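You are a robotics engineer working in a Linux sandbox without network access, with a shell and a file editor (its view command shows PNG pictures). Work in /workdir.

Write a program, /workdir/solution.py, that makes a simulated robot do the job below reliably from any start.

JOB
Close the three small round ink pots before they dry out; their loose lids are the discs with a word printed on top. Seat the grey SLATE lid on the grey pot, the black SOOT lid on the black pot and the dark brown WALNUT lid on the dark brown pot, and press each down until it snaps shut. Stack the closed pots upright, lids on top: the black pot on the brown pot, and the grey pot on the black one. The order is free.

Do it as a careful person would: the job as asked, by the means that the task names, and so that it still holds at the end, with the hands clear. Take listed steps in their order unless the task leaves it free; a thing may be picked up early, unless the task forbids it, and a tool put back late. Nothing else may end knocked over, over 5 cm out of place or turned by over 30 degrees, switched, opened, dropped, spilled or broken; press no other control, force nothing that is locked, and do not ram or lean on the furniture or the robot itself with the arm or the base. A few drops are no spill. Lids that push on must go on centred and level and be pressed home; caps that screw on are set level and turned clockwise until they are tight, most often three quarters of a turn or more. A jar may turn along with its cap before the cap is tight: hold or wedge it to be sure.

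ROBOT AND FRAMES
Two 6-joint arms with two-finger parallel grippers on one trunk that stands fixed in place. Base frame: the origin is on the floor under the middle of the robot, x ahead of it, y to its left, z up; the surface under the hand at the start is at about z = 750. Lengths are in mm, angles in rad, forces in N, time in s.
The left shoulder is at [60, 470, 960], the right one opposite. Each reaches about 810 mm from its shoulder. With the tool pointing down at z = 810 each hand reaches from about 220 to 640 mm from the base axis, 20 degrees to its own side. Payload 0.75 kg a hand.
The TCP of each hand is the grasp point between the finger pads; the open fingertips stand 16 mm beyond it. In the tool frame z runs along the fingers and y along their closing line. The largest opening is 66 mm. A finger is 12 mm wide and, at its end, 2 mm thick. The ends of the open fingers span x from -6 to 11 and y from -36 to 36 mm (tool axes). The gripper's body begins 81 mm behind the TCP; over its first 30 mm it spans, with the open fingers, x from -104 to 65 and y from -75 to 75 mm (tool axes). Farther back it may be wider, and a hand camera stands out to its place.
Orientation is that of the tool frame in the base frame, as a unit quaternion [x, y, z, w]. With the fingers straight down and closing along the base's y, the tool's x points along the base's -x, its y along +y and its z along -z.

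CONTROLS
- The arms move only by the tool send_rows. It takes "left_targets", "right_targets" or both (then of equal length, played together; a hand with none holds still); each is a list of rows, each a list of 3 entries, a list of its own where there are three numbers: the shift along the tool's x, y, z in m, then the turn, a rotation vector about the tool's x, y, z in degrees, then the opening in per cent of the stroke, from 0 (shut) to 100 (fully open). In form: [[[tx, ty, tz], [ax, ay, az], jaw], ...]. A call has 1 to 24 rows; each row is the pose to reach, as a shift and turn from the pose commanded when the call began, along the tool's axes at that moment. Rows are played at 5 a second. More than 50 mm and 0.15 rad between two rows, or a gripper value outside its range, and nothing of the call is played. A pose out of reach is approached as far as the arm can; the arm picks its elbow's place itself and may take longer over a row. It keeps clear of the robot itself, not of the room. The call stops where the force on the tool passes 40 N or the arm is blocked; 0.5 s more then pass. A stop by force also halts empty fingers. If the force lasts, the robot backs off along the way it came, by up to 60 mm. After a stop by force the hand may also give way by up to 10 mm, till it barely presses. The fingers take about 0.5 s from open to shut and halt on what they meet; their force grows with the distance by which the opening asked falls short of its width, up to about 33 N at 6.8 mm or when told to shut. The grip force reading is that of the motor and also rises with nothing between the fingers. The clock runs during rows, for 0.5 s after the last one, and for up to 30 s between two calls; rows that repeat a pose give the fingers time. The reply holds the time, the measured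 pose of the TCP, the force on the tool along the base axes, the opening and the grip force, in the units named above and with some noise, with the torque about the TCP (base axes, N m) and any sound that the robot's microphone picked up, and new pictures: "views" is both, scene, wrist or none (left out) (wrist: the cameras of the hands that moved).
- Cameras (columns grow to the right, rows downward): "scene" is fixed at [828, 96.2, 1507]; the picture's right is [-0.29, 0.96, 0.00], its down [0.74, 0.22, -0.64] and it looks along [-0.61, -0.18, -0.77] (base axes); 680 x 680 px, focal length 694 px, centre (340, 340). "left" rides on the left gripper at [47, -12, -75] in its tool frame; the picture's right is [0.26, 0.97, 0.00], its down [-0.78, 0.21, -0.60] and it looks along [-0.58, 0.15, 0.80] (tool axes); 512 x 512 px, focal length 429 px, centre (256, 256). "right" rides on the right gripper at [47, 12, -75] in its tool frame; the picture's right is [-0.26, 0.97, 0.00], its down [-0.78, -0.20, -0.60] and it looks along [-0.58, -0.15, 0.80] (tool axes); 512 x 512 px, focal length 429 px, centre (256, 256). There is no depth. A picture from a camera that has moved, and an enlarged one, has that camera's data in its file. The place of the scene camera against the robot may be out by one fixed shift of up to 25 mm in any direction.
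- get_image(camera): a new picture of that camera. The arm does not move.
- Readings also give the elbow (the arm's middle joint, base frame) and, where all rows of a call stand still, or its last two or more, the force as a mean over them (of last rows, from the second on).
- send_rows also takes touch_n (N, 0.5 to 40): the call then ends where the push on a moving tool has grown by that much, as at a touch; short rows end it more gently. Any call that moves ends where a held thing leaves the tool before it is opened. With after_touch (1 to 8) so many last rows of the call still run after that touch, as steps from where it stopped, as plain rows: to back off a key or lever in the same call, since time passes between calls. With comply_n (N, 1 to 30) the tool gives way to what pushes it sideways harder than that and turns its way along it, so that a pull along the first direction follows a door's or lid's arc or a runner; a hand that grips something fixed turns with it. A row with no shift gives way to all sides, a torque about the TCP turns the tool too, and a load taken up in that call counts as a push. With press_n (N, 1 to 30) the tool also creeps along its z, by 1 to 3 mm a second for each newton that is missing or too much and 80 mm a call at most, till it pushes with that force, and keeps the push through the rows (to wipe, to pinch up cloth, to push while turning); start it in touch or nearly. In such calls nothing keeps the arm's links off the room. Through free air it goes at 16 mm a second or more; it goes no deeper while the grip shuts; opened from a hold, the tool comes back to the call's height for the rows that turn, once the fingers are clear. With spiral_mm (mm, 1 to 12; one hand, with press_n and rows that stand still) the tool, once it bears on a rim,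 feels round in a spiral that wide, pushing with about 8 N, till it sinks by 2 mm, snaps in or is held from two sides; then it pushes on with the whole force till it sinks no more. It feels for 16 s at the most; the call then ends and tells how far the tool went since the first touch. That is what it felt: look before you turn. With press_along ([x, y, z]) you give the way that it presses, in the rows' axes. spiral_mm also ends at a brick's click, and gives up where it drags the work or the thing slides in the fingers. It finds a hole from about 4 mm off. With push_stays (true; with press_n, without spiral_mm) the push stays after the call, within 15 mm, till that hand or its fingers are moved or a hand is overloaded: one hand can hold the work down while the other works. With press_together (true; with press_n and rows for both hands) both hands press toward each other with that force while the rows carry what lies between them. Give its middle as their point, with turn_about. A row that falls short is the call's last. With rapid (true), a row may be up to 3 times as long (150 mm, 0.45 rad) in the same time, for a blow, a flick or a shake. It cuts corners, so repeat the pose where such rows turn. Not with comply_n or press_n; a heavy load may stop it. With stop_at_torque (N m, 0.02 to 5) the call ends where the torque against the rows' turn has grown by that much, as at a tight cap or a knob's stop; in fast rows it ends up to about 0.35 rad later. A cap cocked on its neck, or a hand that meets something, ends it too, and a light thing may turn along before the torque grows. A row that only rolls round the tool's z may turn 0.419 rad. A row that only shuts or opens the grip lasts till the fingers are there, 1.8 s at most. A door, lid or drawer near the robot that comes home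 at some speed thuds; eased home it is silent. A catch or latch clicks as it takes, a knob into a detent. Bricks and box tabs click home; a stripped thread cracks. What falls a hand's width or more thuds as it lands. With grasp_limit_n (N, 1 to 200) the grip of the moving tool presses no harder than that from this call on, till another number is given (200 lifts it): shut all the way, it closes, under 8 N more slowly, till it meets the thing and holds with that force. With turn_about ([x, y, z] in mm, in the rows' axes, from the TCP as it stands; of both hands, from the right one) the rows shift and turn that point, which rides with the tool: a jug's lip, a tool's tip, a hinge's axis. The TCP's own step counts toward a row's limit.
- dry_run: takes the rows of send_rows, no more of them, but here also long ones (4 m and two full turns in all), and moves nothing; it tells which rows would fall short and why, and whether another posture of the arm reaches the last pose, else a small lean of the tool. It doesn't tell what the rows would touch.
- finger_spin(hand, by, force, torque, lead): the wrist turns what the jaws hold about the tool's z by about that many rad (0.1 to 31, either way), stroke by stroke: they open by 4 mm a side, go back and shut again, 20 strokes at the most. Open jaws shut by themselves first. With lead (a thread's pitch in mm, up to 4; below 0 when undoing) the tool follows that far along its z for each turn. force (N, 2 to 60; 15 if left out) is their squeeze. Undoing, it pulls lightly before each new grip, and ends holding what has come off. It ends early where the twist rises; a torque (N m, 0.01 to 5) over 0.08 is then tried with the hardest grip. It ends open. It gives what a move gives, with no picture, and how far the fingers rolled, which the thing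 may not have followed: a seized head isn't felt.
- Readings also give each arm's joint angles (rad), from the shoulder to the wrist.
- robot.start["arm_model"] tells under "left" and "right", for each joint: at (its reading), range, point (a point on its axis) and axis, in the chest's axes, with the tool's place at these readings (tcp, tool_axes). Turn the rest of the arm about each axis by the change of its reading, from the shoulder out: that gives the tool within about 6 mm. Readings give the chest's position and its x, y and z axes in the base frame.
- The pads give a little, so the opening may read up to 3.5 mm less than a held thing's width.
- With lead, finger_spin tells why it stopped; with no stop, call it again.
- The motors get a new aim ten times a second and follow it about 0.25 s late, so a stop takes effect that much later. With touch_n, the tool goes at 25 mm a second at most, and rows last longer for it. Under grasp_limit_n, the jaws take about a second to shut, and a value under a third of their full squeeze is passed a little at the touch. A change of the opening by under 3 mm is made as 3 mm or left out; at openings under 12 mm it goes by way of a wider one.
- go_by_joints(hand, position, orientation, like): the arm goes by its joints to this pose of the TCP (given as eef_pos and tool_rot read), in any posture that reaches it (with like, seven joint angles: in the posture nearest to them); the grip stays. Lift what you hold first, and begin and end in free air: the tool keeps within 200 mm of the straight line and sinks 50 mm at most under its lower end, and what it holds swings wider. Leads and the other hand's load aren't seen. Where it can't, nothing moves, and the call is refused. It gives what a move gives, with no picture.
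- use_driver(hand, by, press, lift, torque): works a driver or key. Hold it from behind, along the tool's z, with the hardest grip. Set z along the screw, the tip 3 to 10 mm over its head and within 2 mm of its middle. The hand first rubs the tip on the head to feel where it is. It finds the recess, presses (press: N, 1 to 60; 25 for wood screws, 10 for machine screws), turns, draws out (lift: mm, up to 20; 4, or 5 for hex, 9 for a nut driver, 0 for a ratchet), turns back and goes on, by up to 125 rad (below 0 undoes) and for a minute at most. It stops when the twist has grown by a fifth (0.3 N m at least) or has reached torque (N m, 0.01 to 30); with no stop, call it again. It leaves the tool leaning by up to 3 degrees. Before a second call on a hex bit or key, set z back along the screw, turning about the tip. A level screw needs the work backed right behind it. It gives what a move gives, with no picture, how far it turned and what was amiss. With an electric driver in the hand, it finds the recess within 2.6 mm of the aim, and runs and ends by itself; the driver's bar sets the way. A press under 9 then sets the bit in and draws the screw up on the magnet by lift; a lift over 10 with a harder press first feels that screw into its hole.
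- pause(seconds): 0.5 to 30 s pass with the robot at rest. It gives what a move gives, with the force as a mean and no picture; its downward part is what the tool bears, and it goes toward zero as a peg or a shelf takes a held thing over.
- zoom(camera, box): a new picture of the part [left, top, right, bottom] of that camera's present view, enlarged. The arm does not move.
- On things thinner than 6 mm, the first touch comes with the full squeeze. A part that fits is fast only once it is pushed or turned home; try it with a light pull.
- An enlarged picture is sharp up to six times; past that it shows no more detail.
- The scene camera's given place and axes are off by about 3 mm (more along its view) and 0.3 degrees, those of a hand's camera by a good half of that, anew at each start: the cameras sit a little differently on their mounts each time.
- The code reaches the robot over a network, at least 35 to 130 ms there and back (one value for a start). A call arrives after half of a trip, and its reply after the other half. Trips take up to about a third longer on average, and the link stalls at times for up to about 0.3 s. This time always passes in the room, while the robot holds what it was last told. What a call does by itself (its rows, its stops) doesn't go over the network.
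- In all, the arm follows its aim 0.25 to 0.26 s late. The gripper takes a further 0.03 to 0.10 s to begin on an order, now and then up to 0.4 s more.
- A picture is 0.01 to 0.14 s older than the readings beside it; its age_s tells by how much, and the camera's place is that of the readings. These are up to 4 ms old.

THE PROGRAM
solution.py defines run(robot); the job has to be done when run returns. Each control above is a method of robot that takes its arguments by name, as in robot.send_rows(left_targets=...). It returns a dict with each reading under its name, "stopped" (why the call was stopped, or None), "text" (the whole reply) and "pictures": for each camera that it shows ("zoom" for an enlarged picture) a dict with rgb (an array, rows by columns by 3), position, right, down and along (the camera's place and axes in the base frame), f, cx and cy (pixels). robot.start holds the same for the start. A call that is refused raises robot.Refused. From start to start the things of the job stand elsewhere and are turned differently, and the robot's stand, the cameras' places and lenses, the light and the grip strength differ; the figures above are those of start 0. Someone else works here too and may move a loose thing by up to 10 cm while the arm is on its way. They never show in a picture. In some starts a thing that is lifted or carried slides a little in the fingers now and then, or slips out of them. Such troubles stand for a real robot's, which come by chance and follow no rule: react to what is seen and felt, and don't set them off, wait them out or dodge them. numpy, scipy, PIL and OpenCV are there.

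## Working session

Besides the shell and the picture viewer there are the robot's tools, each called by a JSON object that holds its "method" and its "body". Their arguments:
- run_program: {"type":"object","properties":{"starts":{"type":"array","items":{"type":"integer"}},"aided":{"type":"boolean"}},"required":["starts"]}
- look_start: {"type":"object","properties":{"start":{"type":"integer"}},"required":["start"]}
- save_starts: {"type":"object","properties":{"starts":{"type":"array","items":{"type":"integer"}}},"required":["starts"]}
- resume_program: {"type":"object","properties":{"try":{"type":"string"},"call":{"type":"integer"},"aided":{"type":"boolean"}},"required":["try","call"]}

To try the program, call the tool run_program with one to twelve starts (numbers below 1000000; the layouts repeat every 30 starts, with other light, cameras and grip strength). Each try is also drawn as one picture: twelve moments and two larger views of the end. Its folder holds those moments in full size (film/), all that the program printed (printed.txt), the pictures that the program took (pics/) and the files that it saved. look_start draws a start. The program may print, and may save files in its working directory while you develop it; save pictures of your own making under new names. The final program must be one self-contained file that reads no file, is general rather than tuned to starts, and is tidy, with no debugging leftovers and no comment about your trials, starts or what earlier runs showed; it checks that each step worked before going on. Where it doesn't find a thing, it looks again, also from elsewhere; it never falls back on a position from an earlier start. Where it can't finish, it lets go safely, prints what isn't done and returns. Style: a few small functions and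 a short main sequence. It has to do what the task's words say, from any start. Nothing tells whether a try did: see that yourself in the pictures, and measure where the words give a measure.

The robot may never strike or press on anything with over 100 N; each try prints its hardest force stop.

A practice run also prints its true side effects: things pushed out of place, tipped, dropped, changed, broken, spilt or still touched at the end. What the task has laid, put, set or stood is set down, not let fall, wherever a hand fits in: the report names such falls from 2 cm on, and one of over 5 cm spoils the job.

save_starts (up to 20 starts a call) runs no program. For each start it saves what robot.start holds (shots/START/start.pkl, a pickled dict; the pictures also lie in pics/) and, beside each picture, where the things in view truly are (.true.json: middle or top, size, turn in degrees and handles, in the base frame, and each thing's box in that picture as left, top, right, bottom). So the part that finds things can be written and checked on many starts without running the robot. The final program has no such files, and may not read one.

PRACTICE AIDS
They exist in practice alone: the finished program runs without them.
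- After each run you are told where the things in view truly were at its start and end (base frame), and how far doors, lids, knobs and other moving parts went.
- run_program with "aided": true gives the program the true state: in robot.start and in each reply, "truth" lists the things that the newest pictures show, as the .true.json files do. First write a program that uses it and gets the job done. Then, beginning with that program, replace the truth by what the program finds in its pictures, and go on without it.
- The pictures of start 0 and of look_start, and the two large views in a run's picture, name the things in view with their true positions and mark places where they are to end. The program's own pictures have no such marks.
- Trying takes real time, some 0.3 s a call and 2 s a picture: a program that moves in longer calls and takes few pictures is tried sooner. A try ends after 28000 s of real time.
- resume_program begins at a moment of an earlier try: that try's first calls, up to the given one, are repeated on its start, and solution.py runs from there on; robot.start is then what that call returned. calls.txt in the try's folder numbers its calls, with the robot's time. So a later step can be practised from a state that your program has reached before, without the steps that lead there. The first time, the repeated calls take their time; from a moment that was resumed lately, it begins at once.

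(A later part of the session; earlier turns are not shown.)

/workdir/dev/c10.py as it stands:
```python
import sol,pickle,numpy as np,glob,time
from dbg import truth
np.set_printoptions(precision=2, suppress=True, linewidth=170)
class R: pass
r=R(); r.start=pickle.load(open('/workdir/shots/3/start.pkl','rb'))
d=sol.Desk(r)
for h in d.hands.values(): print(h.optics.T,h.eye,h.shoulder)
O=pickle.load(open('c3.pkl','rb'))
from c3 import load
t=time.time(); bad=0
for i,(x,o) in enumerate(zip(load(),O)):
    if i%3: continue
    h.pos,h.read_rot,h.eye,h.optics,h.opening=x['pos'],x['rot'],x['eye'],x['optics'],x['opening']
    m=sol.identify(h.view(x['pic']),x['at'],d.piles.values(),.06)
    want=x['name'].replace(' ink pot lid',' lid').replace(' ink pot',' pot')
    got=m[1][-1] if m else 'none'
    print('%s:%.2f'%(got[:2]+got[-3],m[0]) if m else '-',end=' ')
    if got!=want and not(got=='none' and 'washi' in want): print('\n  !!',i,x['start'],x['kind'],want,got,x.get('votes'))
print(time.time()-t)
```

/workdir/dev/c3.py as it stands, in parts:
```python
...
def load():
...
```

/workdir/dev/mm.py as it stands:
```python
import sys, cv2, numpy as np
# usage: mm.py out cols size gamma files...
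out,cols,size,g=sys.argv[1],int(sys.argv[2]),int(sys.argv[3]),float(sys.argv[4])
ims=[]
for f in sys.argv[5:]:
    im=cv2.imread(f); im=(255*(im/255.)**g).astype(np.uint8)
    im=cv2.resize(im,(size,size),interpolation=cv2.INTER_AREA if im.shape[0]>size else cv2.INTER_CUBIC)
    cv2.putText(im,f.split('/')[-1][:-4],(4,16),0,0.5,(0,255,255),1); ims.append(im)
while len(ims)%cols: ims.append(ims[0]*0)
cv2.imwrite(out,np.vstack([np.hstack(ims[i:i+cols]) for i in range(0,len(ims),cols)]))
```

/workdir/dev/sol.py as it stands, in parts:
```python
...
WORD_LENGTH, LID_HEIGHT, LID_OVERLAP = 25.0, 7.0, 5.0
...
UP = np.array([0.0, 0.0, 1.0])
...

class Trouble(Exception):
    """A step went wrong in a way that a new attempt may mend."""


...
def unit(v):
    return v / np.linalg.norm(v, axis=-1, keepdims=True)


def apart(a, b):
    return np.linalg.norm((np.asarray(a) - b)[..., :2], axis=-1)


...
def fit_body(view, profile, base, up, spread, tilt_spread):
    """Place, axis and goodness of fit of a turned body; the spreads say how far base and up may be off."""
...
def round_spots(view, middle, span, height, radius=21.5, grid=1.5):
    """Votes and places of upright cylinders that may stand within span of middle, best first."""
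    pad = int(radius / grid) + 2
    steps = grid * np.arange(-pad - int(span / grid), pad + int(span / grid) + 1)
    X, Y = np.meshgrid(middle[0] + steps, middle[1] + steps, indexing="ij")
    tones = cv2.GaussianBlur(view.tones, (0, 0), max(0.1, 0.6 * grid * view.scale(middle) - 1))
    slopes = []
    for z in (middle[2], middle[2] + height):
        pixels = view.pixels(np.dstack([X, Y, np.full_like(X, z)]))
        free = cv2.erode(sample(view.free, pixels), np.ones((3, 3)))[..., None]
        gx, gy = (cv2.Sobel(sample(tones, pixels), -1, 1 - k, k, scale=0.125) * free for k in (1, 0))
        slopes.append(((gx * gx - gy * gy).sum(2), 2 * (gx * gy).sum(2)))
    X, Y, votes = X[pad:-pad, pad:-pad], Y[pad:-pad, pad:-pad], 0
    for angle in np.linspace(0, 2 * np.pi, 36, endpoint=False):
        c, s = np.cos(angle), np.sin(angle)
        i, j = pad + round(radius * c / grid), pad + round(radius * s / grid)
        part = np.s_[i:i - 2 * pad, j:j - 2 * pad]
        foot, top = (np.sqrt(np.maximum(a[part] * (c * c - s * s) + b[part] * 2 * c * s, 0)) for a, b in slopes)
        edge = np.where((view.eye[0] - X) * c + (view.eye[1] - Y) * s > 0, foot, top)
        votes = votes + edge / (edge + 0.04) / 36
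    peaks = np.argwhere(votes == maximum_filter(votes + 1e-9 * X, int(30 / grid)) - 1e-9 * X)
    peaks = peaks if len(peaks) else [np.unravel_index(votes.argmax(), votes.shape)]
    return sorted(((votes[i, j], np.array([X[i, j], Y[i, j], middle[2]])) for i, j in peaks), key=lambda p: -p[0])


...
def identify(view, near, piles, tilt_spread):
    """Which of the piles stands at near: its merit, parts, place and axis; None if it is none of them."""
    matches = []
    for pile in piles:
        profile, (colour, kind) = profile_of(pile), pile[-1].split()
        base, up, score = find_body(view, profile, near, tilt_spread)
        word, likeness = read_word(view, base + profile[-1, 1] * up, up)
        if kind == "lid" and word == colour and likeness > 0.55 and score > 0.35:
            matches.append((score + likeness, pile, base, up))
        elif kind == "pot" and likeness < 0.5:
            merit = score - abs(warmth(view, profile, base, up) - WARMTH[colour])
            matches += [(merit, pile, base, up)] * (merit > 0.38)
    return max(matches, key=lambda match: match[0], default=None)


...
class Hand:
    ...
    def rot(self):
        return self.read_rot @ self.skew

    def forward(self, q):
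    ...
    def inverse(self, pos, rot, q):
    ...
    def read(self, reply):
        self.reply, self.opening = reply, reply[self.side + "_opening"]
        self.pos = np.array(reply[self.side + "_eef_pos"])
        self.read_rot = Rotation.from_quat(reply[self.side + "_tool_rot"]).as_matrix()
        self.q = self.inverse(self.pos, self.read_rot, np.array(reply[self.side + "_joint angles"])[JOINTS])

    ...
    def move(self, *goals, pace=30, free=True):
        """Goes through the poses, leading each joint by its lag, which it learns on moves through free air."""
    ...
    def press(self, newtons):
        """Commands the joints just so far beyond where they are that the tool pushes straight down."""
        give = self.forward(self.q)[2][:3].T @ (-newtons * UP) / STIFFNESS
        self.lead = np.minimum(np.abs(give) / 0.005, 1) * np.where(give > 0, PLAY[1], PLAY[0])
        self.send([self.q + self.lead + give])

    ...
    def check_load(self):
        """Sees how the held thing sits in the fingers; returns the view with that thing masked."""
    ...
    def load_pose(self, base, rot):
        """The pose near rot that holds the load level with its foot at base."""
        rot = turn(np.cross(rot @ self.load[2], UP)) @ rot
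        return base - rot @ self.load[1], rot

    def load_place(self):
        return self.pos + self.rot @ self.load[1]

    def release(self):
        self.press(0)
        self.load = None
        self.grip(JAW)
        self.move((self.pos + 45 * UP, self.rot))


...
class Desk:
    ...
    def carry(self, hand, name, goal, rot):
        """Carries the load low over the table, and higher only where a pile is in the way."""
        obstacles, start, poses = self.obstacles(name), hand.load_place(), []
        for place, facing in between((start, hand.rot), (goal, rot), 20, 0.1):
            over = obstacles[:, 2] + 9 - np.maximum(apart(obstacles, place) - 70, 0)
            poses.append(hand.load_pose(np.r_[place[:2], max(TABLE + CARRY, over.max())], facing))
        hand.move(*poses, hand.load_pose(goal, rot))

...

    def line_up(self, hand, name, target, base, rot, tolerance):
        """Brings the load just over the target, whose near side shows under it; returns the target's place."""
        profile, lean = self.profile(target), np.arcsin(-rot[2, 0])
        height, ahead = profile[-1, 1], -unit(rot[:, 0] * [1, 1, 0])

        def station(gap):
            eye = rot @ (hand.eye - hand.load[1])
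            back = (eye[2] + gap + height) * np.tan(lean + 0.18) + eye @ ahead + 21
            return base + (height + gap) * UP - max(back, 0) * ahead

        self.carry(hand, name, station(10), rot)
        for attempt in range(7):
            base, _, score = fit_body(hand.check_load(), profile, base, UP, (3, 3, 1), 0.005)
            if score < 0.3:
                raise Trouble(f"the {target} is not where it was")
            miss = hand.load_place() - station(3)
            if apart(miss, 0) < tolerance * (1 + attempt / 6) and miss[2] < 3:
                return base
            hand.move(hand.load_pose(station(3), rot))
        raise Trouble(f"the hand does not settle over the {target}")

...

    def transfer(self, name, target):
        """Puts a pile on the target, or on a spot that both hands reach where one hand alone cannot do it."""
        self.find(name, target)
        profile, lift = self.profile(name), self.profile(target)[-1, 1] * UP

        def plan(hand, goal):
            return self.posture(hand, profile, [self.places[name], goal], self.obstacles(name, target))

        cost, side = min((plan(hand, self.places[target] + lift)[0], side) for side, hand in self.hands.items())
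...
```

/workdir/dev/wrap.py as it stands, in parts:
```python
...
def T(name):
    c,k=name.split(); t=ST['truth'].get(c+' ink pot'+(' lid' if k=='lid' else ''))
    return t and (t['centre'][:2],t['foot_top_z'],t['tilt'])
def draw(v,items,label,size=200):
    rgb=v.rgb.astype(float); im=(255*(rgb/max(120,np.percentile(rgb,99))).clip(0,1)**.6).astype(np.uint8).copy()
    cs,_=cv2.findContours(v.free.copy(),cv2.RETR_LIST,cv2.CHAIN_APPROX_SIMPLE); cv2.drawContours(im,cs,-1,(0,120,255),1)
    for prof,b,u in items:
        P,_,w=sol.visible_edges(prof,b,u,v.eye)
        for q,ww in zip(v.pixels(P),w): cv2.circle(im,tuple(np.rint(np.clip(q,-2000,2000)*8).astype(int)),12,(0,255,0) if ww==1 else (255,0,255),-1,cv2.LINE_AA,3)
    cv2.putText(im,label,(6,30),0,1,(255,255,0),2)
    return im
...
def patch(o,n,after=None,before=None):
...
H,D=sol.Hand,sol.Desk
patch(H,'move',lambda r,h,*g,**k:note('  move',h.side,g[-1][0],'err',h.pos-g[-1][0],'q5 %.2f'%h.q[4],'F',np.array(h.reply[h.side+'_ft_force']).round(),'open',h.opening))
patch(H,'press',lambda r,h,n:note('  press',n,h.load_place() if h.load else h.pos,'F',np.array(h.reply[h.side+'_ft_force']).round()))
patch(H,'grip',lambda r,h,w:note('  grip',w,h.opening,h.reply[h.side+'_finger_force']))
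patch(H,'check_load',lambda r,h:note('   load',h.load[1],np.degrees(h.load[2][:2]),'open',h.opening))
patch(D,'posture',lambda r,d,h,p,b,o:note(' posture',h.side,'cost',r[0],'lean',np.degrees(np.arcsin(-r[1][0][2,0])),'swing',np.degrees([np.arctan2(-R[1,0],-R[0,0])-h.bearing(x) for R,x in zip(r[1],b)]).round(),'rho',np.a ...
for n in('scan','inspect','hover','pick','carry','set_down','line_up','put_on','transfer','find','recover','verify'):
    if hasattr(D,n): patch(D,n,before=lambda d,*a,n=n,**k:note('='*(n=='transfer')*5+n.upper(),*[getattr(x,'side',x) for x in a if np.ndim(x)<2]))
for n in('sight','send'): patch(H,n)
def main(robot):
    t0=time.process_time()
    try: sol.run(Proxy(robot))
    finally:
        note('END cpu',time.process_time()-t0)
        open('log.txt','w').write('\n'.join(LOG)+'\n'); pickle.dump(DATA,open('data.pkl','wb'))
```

```bash
cd /workdir/dev; python3 - <<'E'
s=open('sol.py').read()
s=s.replace("""            matches += [(merit, pile, base, up)] * (merit > 0.38)
""","""            if merit > 0.38:
                matches.append((merit, pile, base, up))
""")
s=s.replace("""    peaks = np.argwhere(votes == maximum_filter(votes + 1e-9 * X, int(30 / grid)) - 1e-9 * X)
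    peaks = peaks if len(peaks) else [np.unravel_index(votes.argmax(), votes.shape)]
""","""    peaks = np.argwhere((votes == maximum_filter(votes, int(30 / grid))) & (votes >= min(0.3, votes.max())))
""")
open('sol.py','w').write(s)
E
timeout 550 python3 c10.py
```

```text
[[ 0.26  0.97  0.  ]
 [-0.78  0.21 -0.6 ]
 [-0.58  0.15  0.8 ]] [ 43.88 -11.8  -74.41] [ 59.9 470.1 959.9]
[[-0.26  0.97  0.  ]
 [-0.78 -0.21 -0.6 ]
 [-0.58 -0.15  0.8 ]] [ 46.    12.49 -75.99] [  59.9 -469.9  959.9]
wal:1.45 - - sop:0.51 sop:0.52 - sop:0.54 wap:0.48 sop:0.51 - sop:0.56 sll:1.37 - sop:0.51 wal:1.44 - - sop:0.52 sop:0.52 - sop:0.53 wal:1.45 - - sop:0.56 sll:1.41 - sop:0.57 wal:1.45 - - sop:0.55 wap:0.54 sop:0.51 sop:0.55 wal:1.40 - - - 
  !! 114 14 nearzoom soot pot none None
sll:1.38 - sop:0.47 wal:1.45 - - sop:0.59 sop:0.50 - sop:0.53 wal:1.48 - - sop:0.56 wal:1.49 slp:0.48 sop:0.55 sol:1.49 sop:0.49 - sop:0.53 slp:0.44 - sop:0.54 sol:1.51 - - sop:0.51 sll:1.37 - sop:0.52 wal:1.46 - - sop:0.54 slp:0.45 - sop:0.48 wal:1.45 - - sop:0.60 sll:1.41 wap:0.53 sop:0.52 wal:1.44 - 
  !! 255 9 farzoom soot lid none 0.5010212318733825
- sop:0.55 slp:0.46 - sop:0.52 119.16620397567749
```

{"method": "run_program", "body": {"starts": [5], "aided": true}}

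```text
start 5: the program crashed; ended at 44 s after 33 calls; force stops 0; side effects: ink pot/cap is still touched; picture: runs/010_start5/film.png
truly, at the start (base frame, mm): walnut ink pot middle [464.0, 140.0, 758.0], turned 167.0 degrees; soot ink pot middle [432.0, -13.0, 759.0], turned 130.0 degrees; slate ink pot middle [492.0, -174.0, 757.0], turned -169.0 degrees; walnut ink pot lid middle [360.0, 90.0, 753.0], turned -90.0 degrees; soot ink pot lid middle [360.0, -50.0, 753.0], turned -90.0 degrees; slate ink pot lid middle [360.0, -190.0, 753.0], turned -90.0 degrees; washi tape roll middle [410.0, -310.0, 757.0], turned -90.0 degrees; album tie middle [659.0, -257.0, 753.0]; album tie middle [678.0, -280.0, 753.0]; striped album page middle [710.0, -133.0, 782.0], turned to -0.0 degrees (shut 0.0, open 180.0); olive album page middle [707.0, -133.0, 773.0], turned to -0.0 degrees (shut 0.0, open 180.0); grid craft mat middle [709.0, -279.0, 751.0], turned -90.0 degrees; lace tag middle [717.0, -122.0, 785.0], turned -44.0 degrees; brown album page middle [708.0, -133.0, 764.0], turned to -0.0 degrees (shut 0.0, open 180.0); paper bag album middle [706.0, -130.0, 767.0], turned -66.0 degrees; floral pull-out card middle [754.0, -211.0, 785.0], turned -66.0 degrees
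truly, at the end (base frame, mm): walnut ink pot middle [464.0, 140.0, 758.0], turned 167.0 degrees; soot ink pot middle [432.0, -13.0, 759.0], turned 130.0 degrees; slate ink pot middle [492.0, -174.0, 757.0], turned -169.0 degrees; walnut ink pot lid middle [463.0, 139.0, 771.0], turned -78.0 degrees; soot ink pot lid middle [360.0, -50.0, 753.0], turned -90.0 degrees; chipboard card middle [595.0, 245.0, 750.0], turned -87.0 degrees; album tie middle [643.0, 131.0, 752.0]; album tie middle [662.0, 124.0, 752.0]; journal card middle [635.0, 30.0, 766.0], turned 114.0 degrees; album cover middle [642.0, 13.0, 756.0], turned to 180.5 degrees (shut 0.0, open 180.0); red album page middle [644.0, 13.0, 766.0], turned to 180.5 degrees (shut 0.0, open 180.0); chipboard card middle [690.0, 250.0, 750.0], turned -94.0 degrees; washi tape roll middle [410.0, -310.0, 757.0], turned -90.0 degrees; slate ink pot lid middle [360.0, -190.0, 753.0], turned -90.0 degrees; blank photo card middle [785.0, 250.0, 750.0], turned -86.0 degrees; paper bag album middle [706.0, -130.0, 767.0], turned -66.0 degrees
truly, parts that move: striped album page turns from 0 (shut) to 180 (open) degrees: -0 at the start, -0 to -0 on the way, -0 at the end; olive album page turns from 0 (shut) to 180 (open) degrees: -0 at the start, -0 to -0 on the way, -0 at the end; brown album page turns from 0 (shut) to 180 (open) degrees: -0 at the start, -0 to -0 on the way, -0 at the end; red album page turns from 0 (shut) to 180 (open) degrees: 180.5 at the start, 180.5 to 180.5 on the way, 180.5 at the end; album cover turns from 0 (shut) to 180 (open) degrees: 180.5 at the start, 180.5 to 180.5 on the way, 180.5 at the end
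Traceback (most recent call last):
  File "solution.py", line 5, in run
    wrap.main(robot)
    ~~~~~~~~~^^^^^^^
  File "/workdir/dev/wrap.py", line 72, in main
    try: sol.run(Proxy(robot))
         ~~~~~~~^^^^^^^^^^^^^^
  File "/workdir/dev/sol.py", line 678, in run
    while not desk.transfer(name, target):
              ~~~~~~~~~~~~~^^^^^^^^^^^^^^
  File "/workdir/dev/wrap.py", line 39, in g
    try: r=f(*a,**k)
           ~^^^^^^^^
  File "/workdir/dev/sol.py", line 670, in transfer
    self.put_on(hand, name, target, base, frames[1])
    ~~~~~~~~~~~^^^^^^^^^^^^^^^^^^^^^^^^^^^^^^^^^^^^^
  File "/workdir/dev/wrap.py", line 39, in g
    try: r=f(*a,**k)
           ~^^^^^^^^
  File "/workdir/dev/sol.py", line 629, in put_on
    top = self.line_up(hand, name, target, base, rot, 0.6 if seating else 1.5) + self.profile(target)[-1, 1] * UP
          ~~~~~~~~~~~~^^^^^^^^^^^^^^^^^^^^^^^^^^^^^^^^^^^^^^^^^^^^^^^^^^^^^^^^
  File "/workdir/dev/wrap.py", line 39, in g
    try: r=f(*a,**k)
           ~^^^^^^^^
  File "/workdir/dev/sol.py", line 620, in line_up
    raise Trouble(f"the {target} is not where it was")
sol.Trouble: the walnut pot is not where it was
```

```bash
cd /workdir/runs/010_start5; cut -c1-190 log.txt; python3 ../../dev/mm.py ../../dev/m.png 4 300 1 $(ls f0*.jpg | tail -4)
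```

```text
   0.0 #0 =====TRANSFER walnut lid walnut pot
   0.0 #0 FIND walnut lid walnut pot
   2.8 #1   move right [ 300. -430.  980.] err [-0.3 -0.5  3.1] q5 1.29 F [12.  3.  2.] open 65.90
   2.8 #1 SCAN left [450. 140. 750.] 330.00
   5.0 #2   move left [ 281.9  143.6 1096. ] err [0.8 1.3 3.3] q5 1.73 F [ 2. -2. -7.] open 65.90
   5.0 #4    id [366. 119. 750.] ['walnut lid'] [368.  118.9 745.2] [ 0.2 -3.9] merit 1.42 ([360.0, 90.0], [750.0, 757.0], 0)
   5.0 #5    id [472.5 167.  750. ] ['walnut pot'] [473.2 168.2 746.7] [ 0.5 -4. ] merit 0.48 ([464.0, 140.0], [750.0, 766.0], 0)
   5.0 #6    id [355.5 -11.5 750. ] ['soot lid'] [365.9 -20.2 733.8] [ 0.3 -4.5] merit 1.51 ([360.0, -50.0], [750.0, 757.0], 0)
   5.0 #7    id [435.   18.5 750. ] ['soot pot'] [439.5  15.7 733.4] [ 0.  -4.2] merit 0.49 ([432.0, -13.0], [750.0, 768.0], 0)
   5.0 #7  posture left cost 0.00 lean -0.00 swing [0. 0.] rho [488. 528.]
   5.0 #7  posture right cost 26.08 lean 43.54 swing [50.  0.] rho [643. 740.]
   5.0 #7 INSPECT left walnut lid
   5.0 #7 SCAN left [369.7  93.5 748.4] 130.00
  16.0 #8   move left [317.8 131.9 896. ] err [-1.   0.4  0.3] q5 1.16 F [ 1. -2.  6.] open 65.90
  16.0 #10    id [357.7  96.5 750. ] ['walnut lid'] [359.2  94.1 747.5] [ 2.3 -0.6] merit 1.45 ([360.0, 90.0], [750.0, 757.0], 0)
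  16.0 #11    id [425.2  -8.5 750. ] ['soot pot'] [428.8 -13.5 744. ] [ 2.4 -0.1] merit 0.49 ([432.0, -13.0], [750.0, 768.0], 0)
  16.0 #11 INSPECT left walnut pot
  16.0 #11 SCAN left [474.9 142.9 746.9] 130.00
  22.1 #12   move left [416.1 169.3 896. ] err [-1.   3.1 -4.3] q5 1.27 F [-14.  11.  -1.] open 65.90
  22.1 #14    id [467.4 142.9 750. ] ['walnut pot'] [467.9 142.8 749. ] [ 0.3 -0.3] merit 0.46 ([464.0, 140.0], [750.0, 766.0], 0)
  22.1 #14  posture left cost 0.00 lean -0.00 swing [0. 0.] rho [485. 524.]
  22.1 #14 HOVER left walnut pot
  26.3 #15   move left [471.  140.3 801. ] err [-0.8 -0.8 -0.4] q5 1.23 F [ 3. -4.  5.] open 65.90
  26.3 #16    fit sight h16 [467.5 143.5 748.6] d [ 0.4 -0.1 -0.8] tilt [0.1 0.2] score 0.46
  26.3 #16 PICK left walnut lid
  26.3 #16 HOVER left walnut lid
  29.5 #17   move left [367.1  90.8 796.6] err [ 2.  -1.3 -0.6] q5 1.11 F [ 2. -3.  5.] open 56.00
  29.5 #18    fit sight h7 [364.5  95.2 748.9] d [ 0.9 -0.9 -0.6] tilt [ 0.4 -0.2] score 0.61
  31.1 #19   move left [366.8  92.8 777.9] err [-1.2  0.3  0.3] q5 1.06 F [ 3. -4.  5.] open 56.00
  31.1 #20    fit sight h7 [364.2  94.8 749.1] d [-0.7 -0.3  0.2] tilt [0.1 0. ] score 0.65
  32.6 #21   move left [366.2  92.5 769.1] err [ 3.  -4.   3.2] q5 1.04 F [-11.  12.   4.] open 56.00
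  32.6 #22    fit sight h7 [364.1  95.1 748.8] d [-0.2  0.3 -0.3] tilt [0.2 0. ] score 0.65
  34.2 #23   move left [366.   92.8 765.8] err [ 1.1 -0.7  0.2] q5 1.04 F [ 1. -4.  6.] open 56.00
  34.2 #24    fit sight h7 [364.1  95.2 749.3] d [-0.1  0.1  0.5] tilt [-0.   0.2] score 0.69
  36.1 #25   grip 0 42.60 32.80
  37.8 #26   move left [370.3  94.9 797.8] err [-3.   2.9 -4.9] q5 1.12 F [-1.  0. -8.] open 42.60
  37.8 #27    fit check_load h7 [364.6 101.4 776.7] d [ 0.3 -0.   0.3] tilt [-0.4 -1.3] score 0.69
  37.8 #27    load [ 4.2  0.2 16.3] [ 0.5 -1.3] open 42.60
  37.8 #27 PUT_ON left walnut lid walnut pot [467.6 143.7 748.6]
  37.8 #27 LINE_UP left walnut lid walnut pot [467.6 143.7 748.6] 0.60
  37.8 #27 CARRY left walnut lid [467.6 143.7 774.2]
  40.5 #28   move left [471.  141.2 790.4] err [-1.7  0.9 -1.2] q5 1.22 F [ 3. -4.  4.] open 42.60
  40.5 #29    fit check_load h7 [465.5 144.6 773.2] d [-0.1  0.   0.2] tilt [ 0.8 -0.4] score 0.72
  40.5 #29    load [ 4.3  0.1 16.1] [-0.1 -1.6] open 42.60
  40.5 #29    fit line_up h16 [466.9 143.7 748.4] d [-0.7 -0.  -0.2] tilt [ 0. -0.] score 0.58
  42.3 #30   move left [470.4 141.3 783.1] err [-0.8 -0.4  0.2] q5 1.19 F [ 4. -2.  6.] open 42.60
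  42.3 #31    fit check_load h7 [466.  143.3 767.2] d [ 0. -0. -0.] tilt [0.3 0.1] score 0.74
  42.3 #31    load [ 4.3  0.1 16.1] [-0.  -1.5] open 42.60
  42.3 #31    fit line_up h16 [466.9 143.9 748.4] d [ 0.   0.2 -0. ] tilt [ 0. -0.] score 0.57
  44.2 #32   move left [470.5 141.5 783.1] err [-1.6 -0.6 -1.4] q5 1.19 F [ 16. -12.  -6.] open 42.60
  44.2 #33    fit check_load h7 [465.4 143.4 765.6] d [0. 0. 0.] tilt [0.3 0.2] score 0.64
  44.2 #33    load [ 4.3  0.1 16.1] [-0.  -1.4] open 42.60
  44.2 #33    fit line_up h16 [466.7 143.8 748.3] d [-0.3 -0.2 -0.1] tilt [-0.  0.] score 0.00
  44.2 #33 TROUBLE in line_up : the walnut pot is not where it was
  44.2 #33 END cpu 15.93
```

View /workdir/dev/m.png

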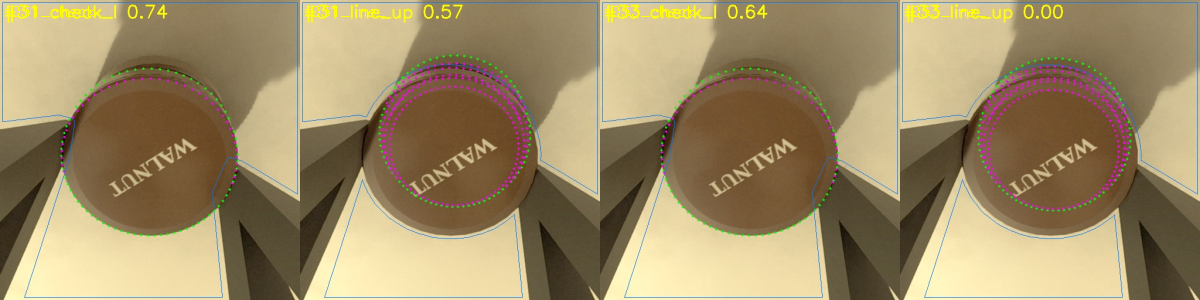

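```bash
cd /workdir/dev; python3 - <<'E'
s=open('sol.py').read()
a=s.index("    def line_up("); b=s.index("    def transfer(")
s=s[:a]+'''    def sight_under(self, hand, name, target, base, rot):
        """Carries the load to where the target's near side shows under it; returns the target's place."""
        profile, ahead = self.profile(target), -unit(rot[:, 0] * [1, 1, 0])
        eye, height = rot @ (hand.eye - hand.load[1]), profile[-1, 1] + 9
        back = (eye[2] + height) * np.tan(np.arcsin(-rot[2, 0]) + 0.18) + eye @ ahead + 21
        self.carry(hand, name, base + height * UP - back * ahead, rot)
        base, _, score = fit_body(hand.check_load(), profile, base, UP, (1.5, 1.5, 0.7), 0.005)
        if score < 0.3:
            raise Trouble(f"the {target} is not where it was")
        return base

    def put_on(self, hand, name, target, base, rot):
        seating = target.endswith("pot")
        top = self.sight_under(hand, name, target, base, rot) + self.profile(target)[-1, 1] * UP + OFF.pop(0)
        for gap in (5, 3, 2.5, 2, 2, 2):
            hand.move(hand.load_pose(top + gap * UP, rot), pace=5)
            if gap < 4 and apart(hand.load_place(), top) < (0.7 if seating else 1.5):
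                break
        hand.check_load()
        hand.snapped = False
        hand.move(hand.load_pose(top - (LID_OVERLAP if seating else 1) * UP, rot), pace=3, free=False)
        for newtons in range(6, 33, 4) if seating else [4]:
            if not hand.snapped:
                hand.press(newtons)
        if seating and not hand.snapped:
            raise Trouble(f"the {name} did not snap")
        self.piles[name] = self.piles.pop(target) + self.piles[name]
        self.places[name] = self.places.pop(target)
        hand.release()

'''+s[b:]
s=s.replace("class Trouble(","OFF = [np.zeros(3)] * 99\n\n\nclass Trouble(")
open('sol.py','w').write(s)
s=open('wrap.py').read()
s=s.replace("'line_up'","'sight_under'")
s=s.replace("""def main(robot):""","""JL=[]
_send=H.send
def send(h,path,settle=2):
    q0,c0=h.q,h.inverse(*h.command,h.q)
    try: _send(h,path,settle)
    finally: JL.append(dict(side=h.side,ctx=list(ST['ctx']),call=ST['calls'],q0=q0,c0=c0,path=np.array(path),lead=h.lead.copy(),q=h.q,J=h.forward(h.q)[2],play=h.play.copy(),F=h.reply[h.side+'_ft_force']))
H.send=send
def main(robot):""")
s=s.replace("pickle.dump(DATA,open('data.pkl','wb'))","pickle.dump(DATA,open('data.pkl','wb')); pickle.dump(JL,open('joints.pkl','wb'))")
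s=s.replace("""'F',np.array(h.reply[h.side+'_ft_force']).round()))
patch(H,'grip'""","""'F',np.array(h.reply[h.side+'_ft_force']).round(),*[T(n) for n in ST.get('names',[])]))
patch(H,'grip'""")
s=s.replace("""'open',h.opening))
patch(H,'press'""","""'open',h.opening,*[T(n) for n in ST.get('names',[]) if 'put_on' in ST['ctx']]))
patch(D,'transfer',before=lambda d,*a:ST.update(names=a))
patch(H,'press'""")
s=s.replace("draw(v,items,label,size=200):\n    rgb","draw(v,items,label,size=200):\n    rgb").replace("(6,30),0,1,","(6,500),0,1,")
open('wrap.py','w').write(s)
E
```

```text
(no output)
```

{"method": "run_program", "body": {"starts": [5], "aided": true}}

```text
start 5: the program ran to its end; ended at 284 s after 225 calls; force stops 0; side effects: none; picture: runs/011_start5/film.png
truly, at the start (base frame, mm): walnut ink pot middle [464.0, 140.0, 758.0], turned 167.0 degrees; soot ink pot middle [432.0, -13.0, 759.0], turned 130.0 degrees; slate ink pot middle [492.0, -174.0, 757.0], turned -169.0 degrees; walnut ink pot lid middle [360.0, 90.0, 753.0], turned -90.0 degrees; soot ink pot lid middle [360.0, -50.0, 753.0], turned -90.0 degrees; slate ink pot lid middle [360.0, -190.0, 753.0], turned -90.0 degrees; washi tape roll middle [410.0, -310.0, 757.0], turned -90.0 degrees; album tie middle [659.0, -257.0, 753.0]; album tie middle [678.0, -280.0, 753.0]; striped album page middle [710.0, -133.0, 782.0], turned to -0.0 degrees (shut 0.0, open 180.0); olive album page middle [707.0, -133.0, 773.0], turned to -0.0 degrees (shut 0.0, open 180.0); grid craft mat middle [709.0, -279.0, 751.0], turned -90.0 degrees; lace tag middle [717.0, -122.0, 785.0], turned -44.0 degrees; brown album page middle [708.0, -133.0, 764.0], turned to -0.0 degrees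 (shut 0.0, open 180.0); paper bag album middle [706.0, -130.0, 767.0], turned -66.0 degrees; floral pull-out card middle [754.0, -211.0, 785.0], turned -66.0 degrees
truly, at the end (base frame, mm): walnut ink pot middle [463.0, 137.0, 758.0], turned 166.0 degrees; soot ink pot middle [463.0, 136.0, 776.0], turned 144.0 degrees; slate ink pot middle [464.0, 137.0, 794.0], turned -128.0 degrees; walnut ink pot lid middle [463.0, 137.0, 764.0], turned -79.0 degrees; soot ink pot lid middle [463.0, 136.0, 784.0], turned -80.0 degrees; washi tape roll middle [410.0, -310.0, 757.0], turned -90.0 degrees; slate ink pot lid middle [464.0, 137.0, 800.0], turned -57.0 degrees; rubber stamp middle [575.0, -575.0, 764.0], turned -84.0 degrees; chipboard card middle [595.0, 245.0, 750.0], turned -87.0 degrees; rubber stamp middle [635.0, -572.0, 764.0], turned -95.0 degrees
truly, parts that move: striped album page turns from 0 (shut) to 180 (open) degrees: -0 at the start, -0 to -0 on the way, -0 at the end; olive album page turns from 0 (shut) to 180 (open) degrees: -0 at the start, -0 to -0 on the way, -0 at the end; brown album page turns from 0 (shut) to 180 (open) degrees: -0 at the start, -0 to -0 on the way, -0 at the end; red album page turns from 0 (shut) to 180 (open) degrees: 180.5 at the start, 180.5 to 180.5 on the way, 180.5 at the end; album cover turns from 0 (shut) to 180 (open) degrees: 180.5 at the start, 180.5 to 180.5 on the way, 180.5 at the end
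```

```bash
cd /workdir/runs/011_start5; grep -E "TRANSFER|posture|press|TEXT|grip|sight_under|END|TROUBLE" log.txt | cut -c1-190; echo; awk '/PUT_ON/{p=1} /INSPECT/{p=0} p' log.txt | grep -E "move" | cut -c1-200
```

```text
   0.0 #0 =====TRANSFER walnut lid walnut pot
   5.1 #7  posture left cost 0.00 lean -0.00 swing [0. 0.] rho [488. 528.]
   5.1 #7  posture right cost 26.02 lean 43.54 swing [50.  0.] rho [643. 740.]
  21.2 #14  posture left cost 0.00 lean -0.00 swing [0. 0.] rho [485. 524.]
  38.0 #29   grip 0 42.60 32.80
  42.5 #33    fit sight_under h16 [467.  143.9 748.3] d [-0.4 -0.  -0.3] tilt [-0. -0.] score 0.54
  48.6 #38   press 6 [466.3 141.4 760.6] F [-4.  4.  8.] ([464.0, 138.0], [760.0, 770.0], 3) ([464.0, 138.0], [750.0, 766.0], 0)
  49.8 #39 TEXT ['heard: snap'] None
  49.8 #39   press 10 [465.8 141.7 759.8] F [-1.  3. 15.] ([463.0, 138.0], [760.0, 769.0], 2) ([463.0, 138.0], [750.0, 766.0], 0)
  51.0 #40   press 0 [465.8 141.2 759.9] F [-10.   9.   3.] ([463.0, 137.0], [760.0, 769.0], 2) ([463.0, 137.0], [750.0, 766.0], 1)
  52.7 #41   grip 56.00 55.70 0.00
  56.0 #45 =====TRANSFER soot lid soot pot
  56.0 #45  posture left cost 0.44 lean 11.46 swing [0. 0.] rho [601. 612.]
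  56.0 #45  posture right cost 0.16 lean 6.88 swing [0. 0.] rho [524. 590.]
  68.3 #53  posture right cost 0.09 lean 4.58 swing [0. 0.] rho [515. 589.]
  81.3 #64   grip 0 42.60 32.90
  85.5 #68    fit sight_under h18 [433.2 -15.1 750.7] d [-0. -0.  0.] tilt [-0. -0.] score 0.58
  95.5 #76   press 6 [431.9 -16.5 765.2] F [-10. -11.  10.] ([431.0, -14.0], [764.0, 771.0], 0) ([431.0, -14.0], [750.0, 768.0], 0)
  96.7 #77 TEXT ['heard: snap'] None
  96.7 #77   press 10 [431.4 -18.5 764.2] F [-11. -12.  13.] ([430.0, -16.0], [763.0, 770.0], 0) ([430.0, -16.0], [750.0, 768.0], 0)
  98.0 #78   press 0 [431.9 -19.2 764.8] F [-13. -15.   2.] ([431.0, -17.0], [763.0, 770.0], 1) ([431.0, -17.0], [750.0, 768.0], 1)
 100.0 #79   grip 56.00 55.70 0.20
 103.4 #83 =====TRANSFER slate lid slate pot
 118.6 #95  posture left cost 164.13 lean 43.54 swing [0. 0.] rho [732. 780.]
 118.6 #95  posture right cost 0.00 lean -0.00 swing [0. 0.] rho [410. 527.]
 130.3 #101  posture right cost 0.00 lean -0.00 swing [0. 0.] rho [411. 525.]
 147.8 #118   grip 0 40.70 32.40
 152.3 #122    fit sight_under h14 [ 492.6 -175.2  750. ] d [0.  0.3 0.1] tilt [0. 0.] score 0.42
 158.3 #127   press 6 [ 492.4 -176.4  760.6] F [-6. -3. 10.] ([492.0, -175.0], [759.0, 767.0], 1) ([492.0, -174.0], [750.0, 764.0], 0)
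 159.5 #128 TEXT ['heard: snap'] None
 159.5 #128   press 10 [ 492.2 -176.8  759.6] F [-4. -2. 13.] ([492.0, -175.0], [758.0, 766.0], 1) ([492.0, -175.0], [750.0, 764.0], 0)
 160.8 #129   press 0 [ 492.  -176.8  759.8] F [-8. -5.  2.] ([492.0, -175.0], [758.0, 766.0], 1) ([492.0, -175.0], [750.0, 764.0], 0)
 163.2 #130   grip 56.00 55.70 0.00
 166.6 #134 =====TRANSFER soot lid walnut lid
 166.6 #134  posture left cost 0.45 lean 11.46 swing [0. 0.] rho [615. 530.]
 166.6 #134  posture right cost 24.96 lean 43.54 swing [70.  0.] rho [585. 740.]
 177.3 #141  posture left cost 0.44 lean 11.46 swing [0. 0.] rho [613. 525.]
 191.6 #154   grip 0 42.60 33.10
 196.4 #158    fit sight_under h18 [466.2 139.7 747.8] d [ 0.1 -0.1 -0.2] tilt [-0.   0.1] score 0.52
 202.6 #163   press 4 [466.1 140.2 764.8] F [ 7. -2.  9.] ([464.0, 137.0], [781.0, 788.0], 0) ([463.0, 137.0], [761.0, 768.0], 0)
 203.9 #164   press 0 [466.  139.8 764.7] F [ 8. -7.  3.] ([464.0, 137.0], [781.0, 788.0], 0) ([463.0, 137.0], [761.0, 768.0], 0)
 205.3 #165   grip 56.00 55.70 0.20
 208.6 #169 =====TRANSFER slate lid soot lid
 208.6 #169  posture left cost 150.70 lean 43.54 swing [ 0. 80.] rho [778. 526.]
 208.6 #169  posture right cost 19.07 lean 43.54 swing [80.  0.] rho [524. 734.]
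 219.0 #175  posture right cost 0.00 lean -0.00 swing [0. 0.] rho [524. 561.]
 227.2 #182   grip 0 40.70 33.50
 235.9 #188   press 4 [363.8   3.6 751.6] F [-4. -2. 12.] ([363.0, 6.0], [759.0, 766.0], 1) ([463.0, 137.0], [781.0, 788.0], 0)
 237.1 #189   press 0 [364.1   3.5 751.9] F [-10. -12.   3.] ([363.0, 5.0], [759.0, 767.0], 1) ([463.0, 137.0], [781.0, 788.0], 0)
 239.2 #190   grip 56.00 55.70 0.00
 240.6 #191 =====TRANSFER slate lid soot lid
 240.6 #191  posture left cost 0.00 lean -0.00 swing [0. 0.] rho [557. 526.]
 240.6 #191  posture right cost 17.63 lean 43.54 swing [80.  0.] rho [563. 734.]
 251.3 #198  posture left cost 0.00 lean -0.00 swing [0. 0.] rho [555. 528.]
 263.4 #209   grip 0 40.70 32.90
 268.4 #213    fit sight_under h38 [466.  142.4 749.8] d [-0.6 -0.2  0.2] tilt [ 0.1 -0. ] score 0.34
 274.1 #218 TEXT ['heard: pop'] None
 274.1 #218   press 4 [466.  142.4 785.8] F [-0.  1.  9.] ([463.0, 138.0], [795.0, 804.0], 2) ([464.0, 137.0], [780.0, 788.0], 2)
 275.4 #219 TEXT ['heard: snap'] None
 275.4 #219   press 0 [466.2 140.7 787.6] F [ 3. -2.  3.] ([464.0, 137.0], [797.0, 806.0], 2) ([463.0, 136.0], [780.0, 787.0], 0)
 276.8 #220   grip 56.00 55.70 0.00
 283.8 #225 END cpu 46.70

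  42.5 #32   move left [472.9 139.4 789.9] err [-2.5  0.3 -3.6] q5 1.23 F [-13.  10.   4.] open 42.60 ([466.0, 137.0], [770.0, 778.0], 0) ([464.0, 140.0], [750.0, 766.0], 0)
  44.2 #34   move left [468.9 142.4 785.4] err [ 2.  -1.7 -0.8] q5 1.19 F [ 19. -15.  -6.] open 42.60 ([466.0, 138.0], [769.0, 777.0], 1) ([464.0, 140.0], [750.0, 766.0], 0)
  45.4 #35   move left [468.9 142.4 783.4] err [-0.3  0.3 -0.9] q5 1.18 F [ 19. -16.  -6.] open 42.60 ([464.0, 140.0], [767.0, 774.0], 1) ([464.0, 140.0], [750.0, 766.0], 0)
  47.3 #37   move left [468.9 142.5 775.4] err [ 0.9 -2.7  5.3] q5 1.18 F [-16.  13.   5.] open 42.60 ([466.0, 137.0], [765.0, 773.0], 1) ([465.0, 139.0], [750.0, 766.0], 0)
  54.1 #42   move left [467.9 139.4 821.5] err [-0.1 -1.3 -0.8] q5 1.27 F [-2.  1. -9.] open 55.70 ([463.0, 137.0], [761.0, 768.0], 0) ([463.0, 137.0], [750.0, 766.0], 0)
  85.5 #67   move right [433.2 -15.2 794.6] err [ 0.4 -2.8 -5.1] q5 1.25 F [-20. -24.   2.] open 42.60 ([432.0, -17.0], [771.0, 778.0], 0) ([432.0, -13.0], [750.0, 768.0], 0)
  87.2 #69   move right [434.  -14.2 790.6] err [1.  3.3 4.5] q5 1.25 F [-16. -22.   3.] open 42.60 ([433.0, -10.0], [776.0, 784.0], 1) ([432.0, -13.0], [750.0, 768.0], 0)
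  88.7 #70   move right [434.  -14.2 788.6] err [0.1 2.5 0.2] q5 1.23 F [-20. -22.   2.] open 42.60 ([432.0, -10.0], [770.0, 778.0], 1) ([432.0, -13.0], [750.0, 768.0], 0)
  89.9 #71   move right [434.  -14.2 788.1] err [-0.2  0.9  0.3] q5 1.24 F [15. 21. -5.] open 42.60 ([432.0, -12.0], [769.0, 777.0], 1) ([432.0, -13.0], [750.0, 768.0], 0)
  91.1 #72   move right [434.  -14.2 787.6] err [ 0.8 -0.8 -0.5] q5 1.23 F [18. 22. -4.] open 42.60 ([433.0, -14.0], [769.0, 776.0], 1) ([432.0, -13.0], [750.0, 768.0], 0)
  92.4 #73   move right [434.  -14.2 787.6] err [-0.4  0.5 -0.1] q5 1.23 F [14. 16. -4.] open 42.60 ([432.0, -12.0], [769.0, 777.0], 1) ([432.0, -13.0], [750.0, 768.0], 0)
  94.3 #75   move right [434.1 -14.2 780.5] err [-1.3 -0.1  2. ] q5 1.22 F [-12. -14.   6.] open 42.60 ([431.0, -13.0], [764.0, 772.0], 1) ([431.0, -13.0], [750.0, 768.0], 0)
 101.6 #80   move right [432.7 -18.5 826.5] err [-0.1 -0.8 -4.7] q5 1.35 F [ 4.  4. -7.] open 55.70 ([431.0, -18.0], [763.0, 770.0], 0) ([431.0, -18.0], [750.0, 768.0], 0)
 152.3 #121   move right [ 495.9 -173.4  789.3] err [-1.6  0.4 -4. ] q5 1.13 F [-18. -11.   4.] open 40.70 ([492.0, -173.0], [768.0, 776.0], 1) ([492.0, -174.0], [750.0, 764.0], 0)
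 154.0 #123   move right [ 494.7 -174.   785.3] err [ 2.2  1.1 -1.7] q5 1.11 F [17. 12. -4.] open 40.70 ([494.0, -173.0], [766.0, 774.0], 2) ([492.0, -174.0], [750.0, 764.0], 0)
 155.2 #124   move right [ 494.7 -174.   783.3] err [ 0.3 -0.1 -1.4] q5 1.11 F [19. 12. -4.] open 40.70 ([493.0, -174.0], [764.0, 772.0], 1) ([492.0, -174.0], [750.0, 764.0], 0)
 157.1 #126   move right [ 494.7 -174.   775.2] err [ 0.3 -0.4  2.4] q5 1.09 F [5. 2. 5.] open 40.70 ([493.0, -174.0], [760.0, 768.0], 2) ([493.0, -174.0], [750.0, 764.0], 0)
 164.7 #131   move right [ 494.2 -175.3  821.2] err [0.8 1.4 2.4] q5 1.20 F [ 5.  4. -7.] open 55.70 ([492.0, -175.0], [759.0, 766.0], 0) ([492.0, -175.0], [750.0, 764.0], 0)
 196.4 #157   move left [462.4 142.8 802. ] err [-0.5 -1.1 -0.2] q5 0.90 F [ 5. -5.  3.] open 42.60 ([459.0, 139.0], [790.0, 798.0], 1) ([463.0, 137.0], [761.0, 768.0], 0)
 198.4 #159   move left [466.2 139.7 797.8] err [-1.5 -0.3  1.2] q5 0.90 F [-14.  11.   2.] open 42.60 ([462.0, 137.0], [787.0, 795.0], 1) ([463.0, 137.0], [761.0, 768.0], 0)
 199.6 #160   move left [466.2 139.7 795.8] err [-0.3  0.8  0.4] q5 0.90 F [-9.  8.  4.] open 42.60 ([464.0, 138.0], [784.0, 792.0], 1) ([463.0, 137.0], [761.0, 768.0], 0)
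 201.4 #162   move left [466.2 139.6 791.7] err [ 0.7 -0.   0.8] q5 0.89 F [-14.  11.   4.] open 42.60 ([464.0, 137.0], [781.0, 788.0], 1) ([464.0, 137.0], [761.0, 768.0], 0)
 206.8 #166   move left [465.8 139.9 836.9] err [-0.2 -0.9  2.4] q5 0.99 F [-1.  1. -9.] open 55.70 ([463.0, 137.0], [781.0, 788.0], 0) ([463.0, 137.0], [761.0, 768.0], 0)
 268.4 #212   move left [468.2 141.3 818.5] err [-2.6 -0.9  0.4] q5 1.23 F [ 17. -14.  -4.] open 40.70 ([461.0, 138.0], [806.0, 815.0], 2) ([463.0, 137.0], [781.0, 788.0], 0)
 270.0 #214   move left [468.2 140.6 814.7] err [-2.4  0.  -0.4] q5 1.22 F [-13.   9.   2.] open 40.70 ([461.0, 138.0], [802.0, 811.0], 2) ([463.0, 137.0], [781.0, 788.0], 0)
 271.2 #215   move left [468.2 140.6 812.7] err [-0.6 -0.5 -0.7] q5 1.21 F [-13.   9.   2.] open 40.70 ([463.0, 138.0], [799.0, 808.0], 2) ([463.0, 137.0], [781.0, 788.0], 0)
 272.9 #217   move left [468.3 140.6 808.7] err [ 0.  -0.5  0.3] q5 1.20 F [-16.  11.   4.] open 40.70 ([464.0, 138.0], [796.0, 805.0], 2) ([464.0, 137.0], [781.0, 788.0], 1)
 278.2 #221   move left [468.4 139.1 854.6] err [ 0.9 -1.7 -1.4] q5 1.32 F [-1.  1. -7.] open 55.70 ([464.0, 137.0], [796.0, 803.0], 0) ([463.0, 136.0], [780.0, 787.0], 0)
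```

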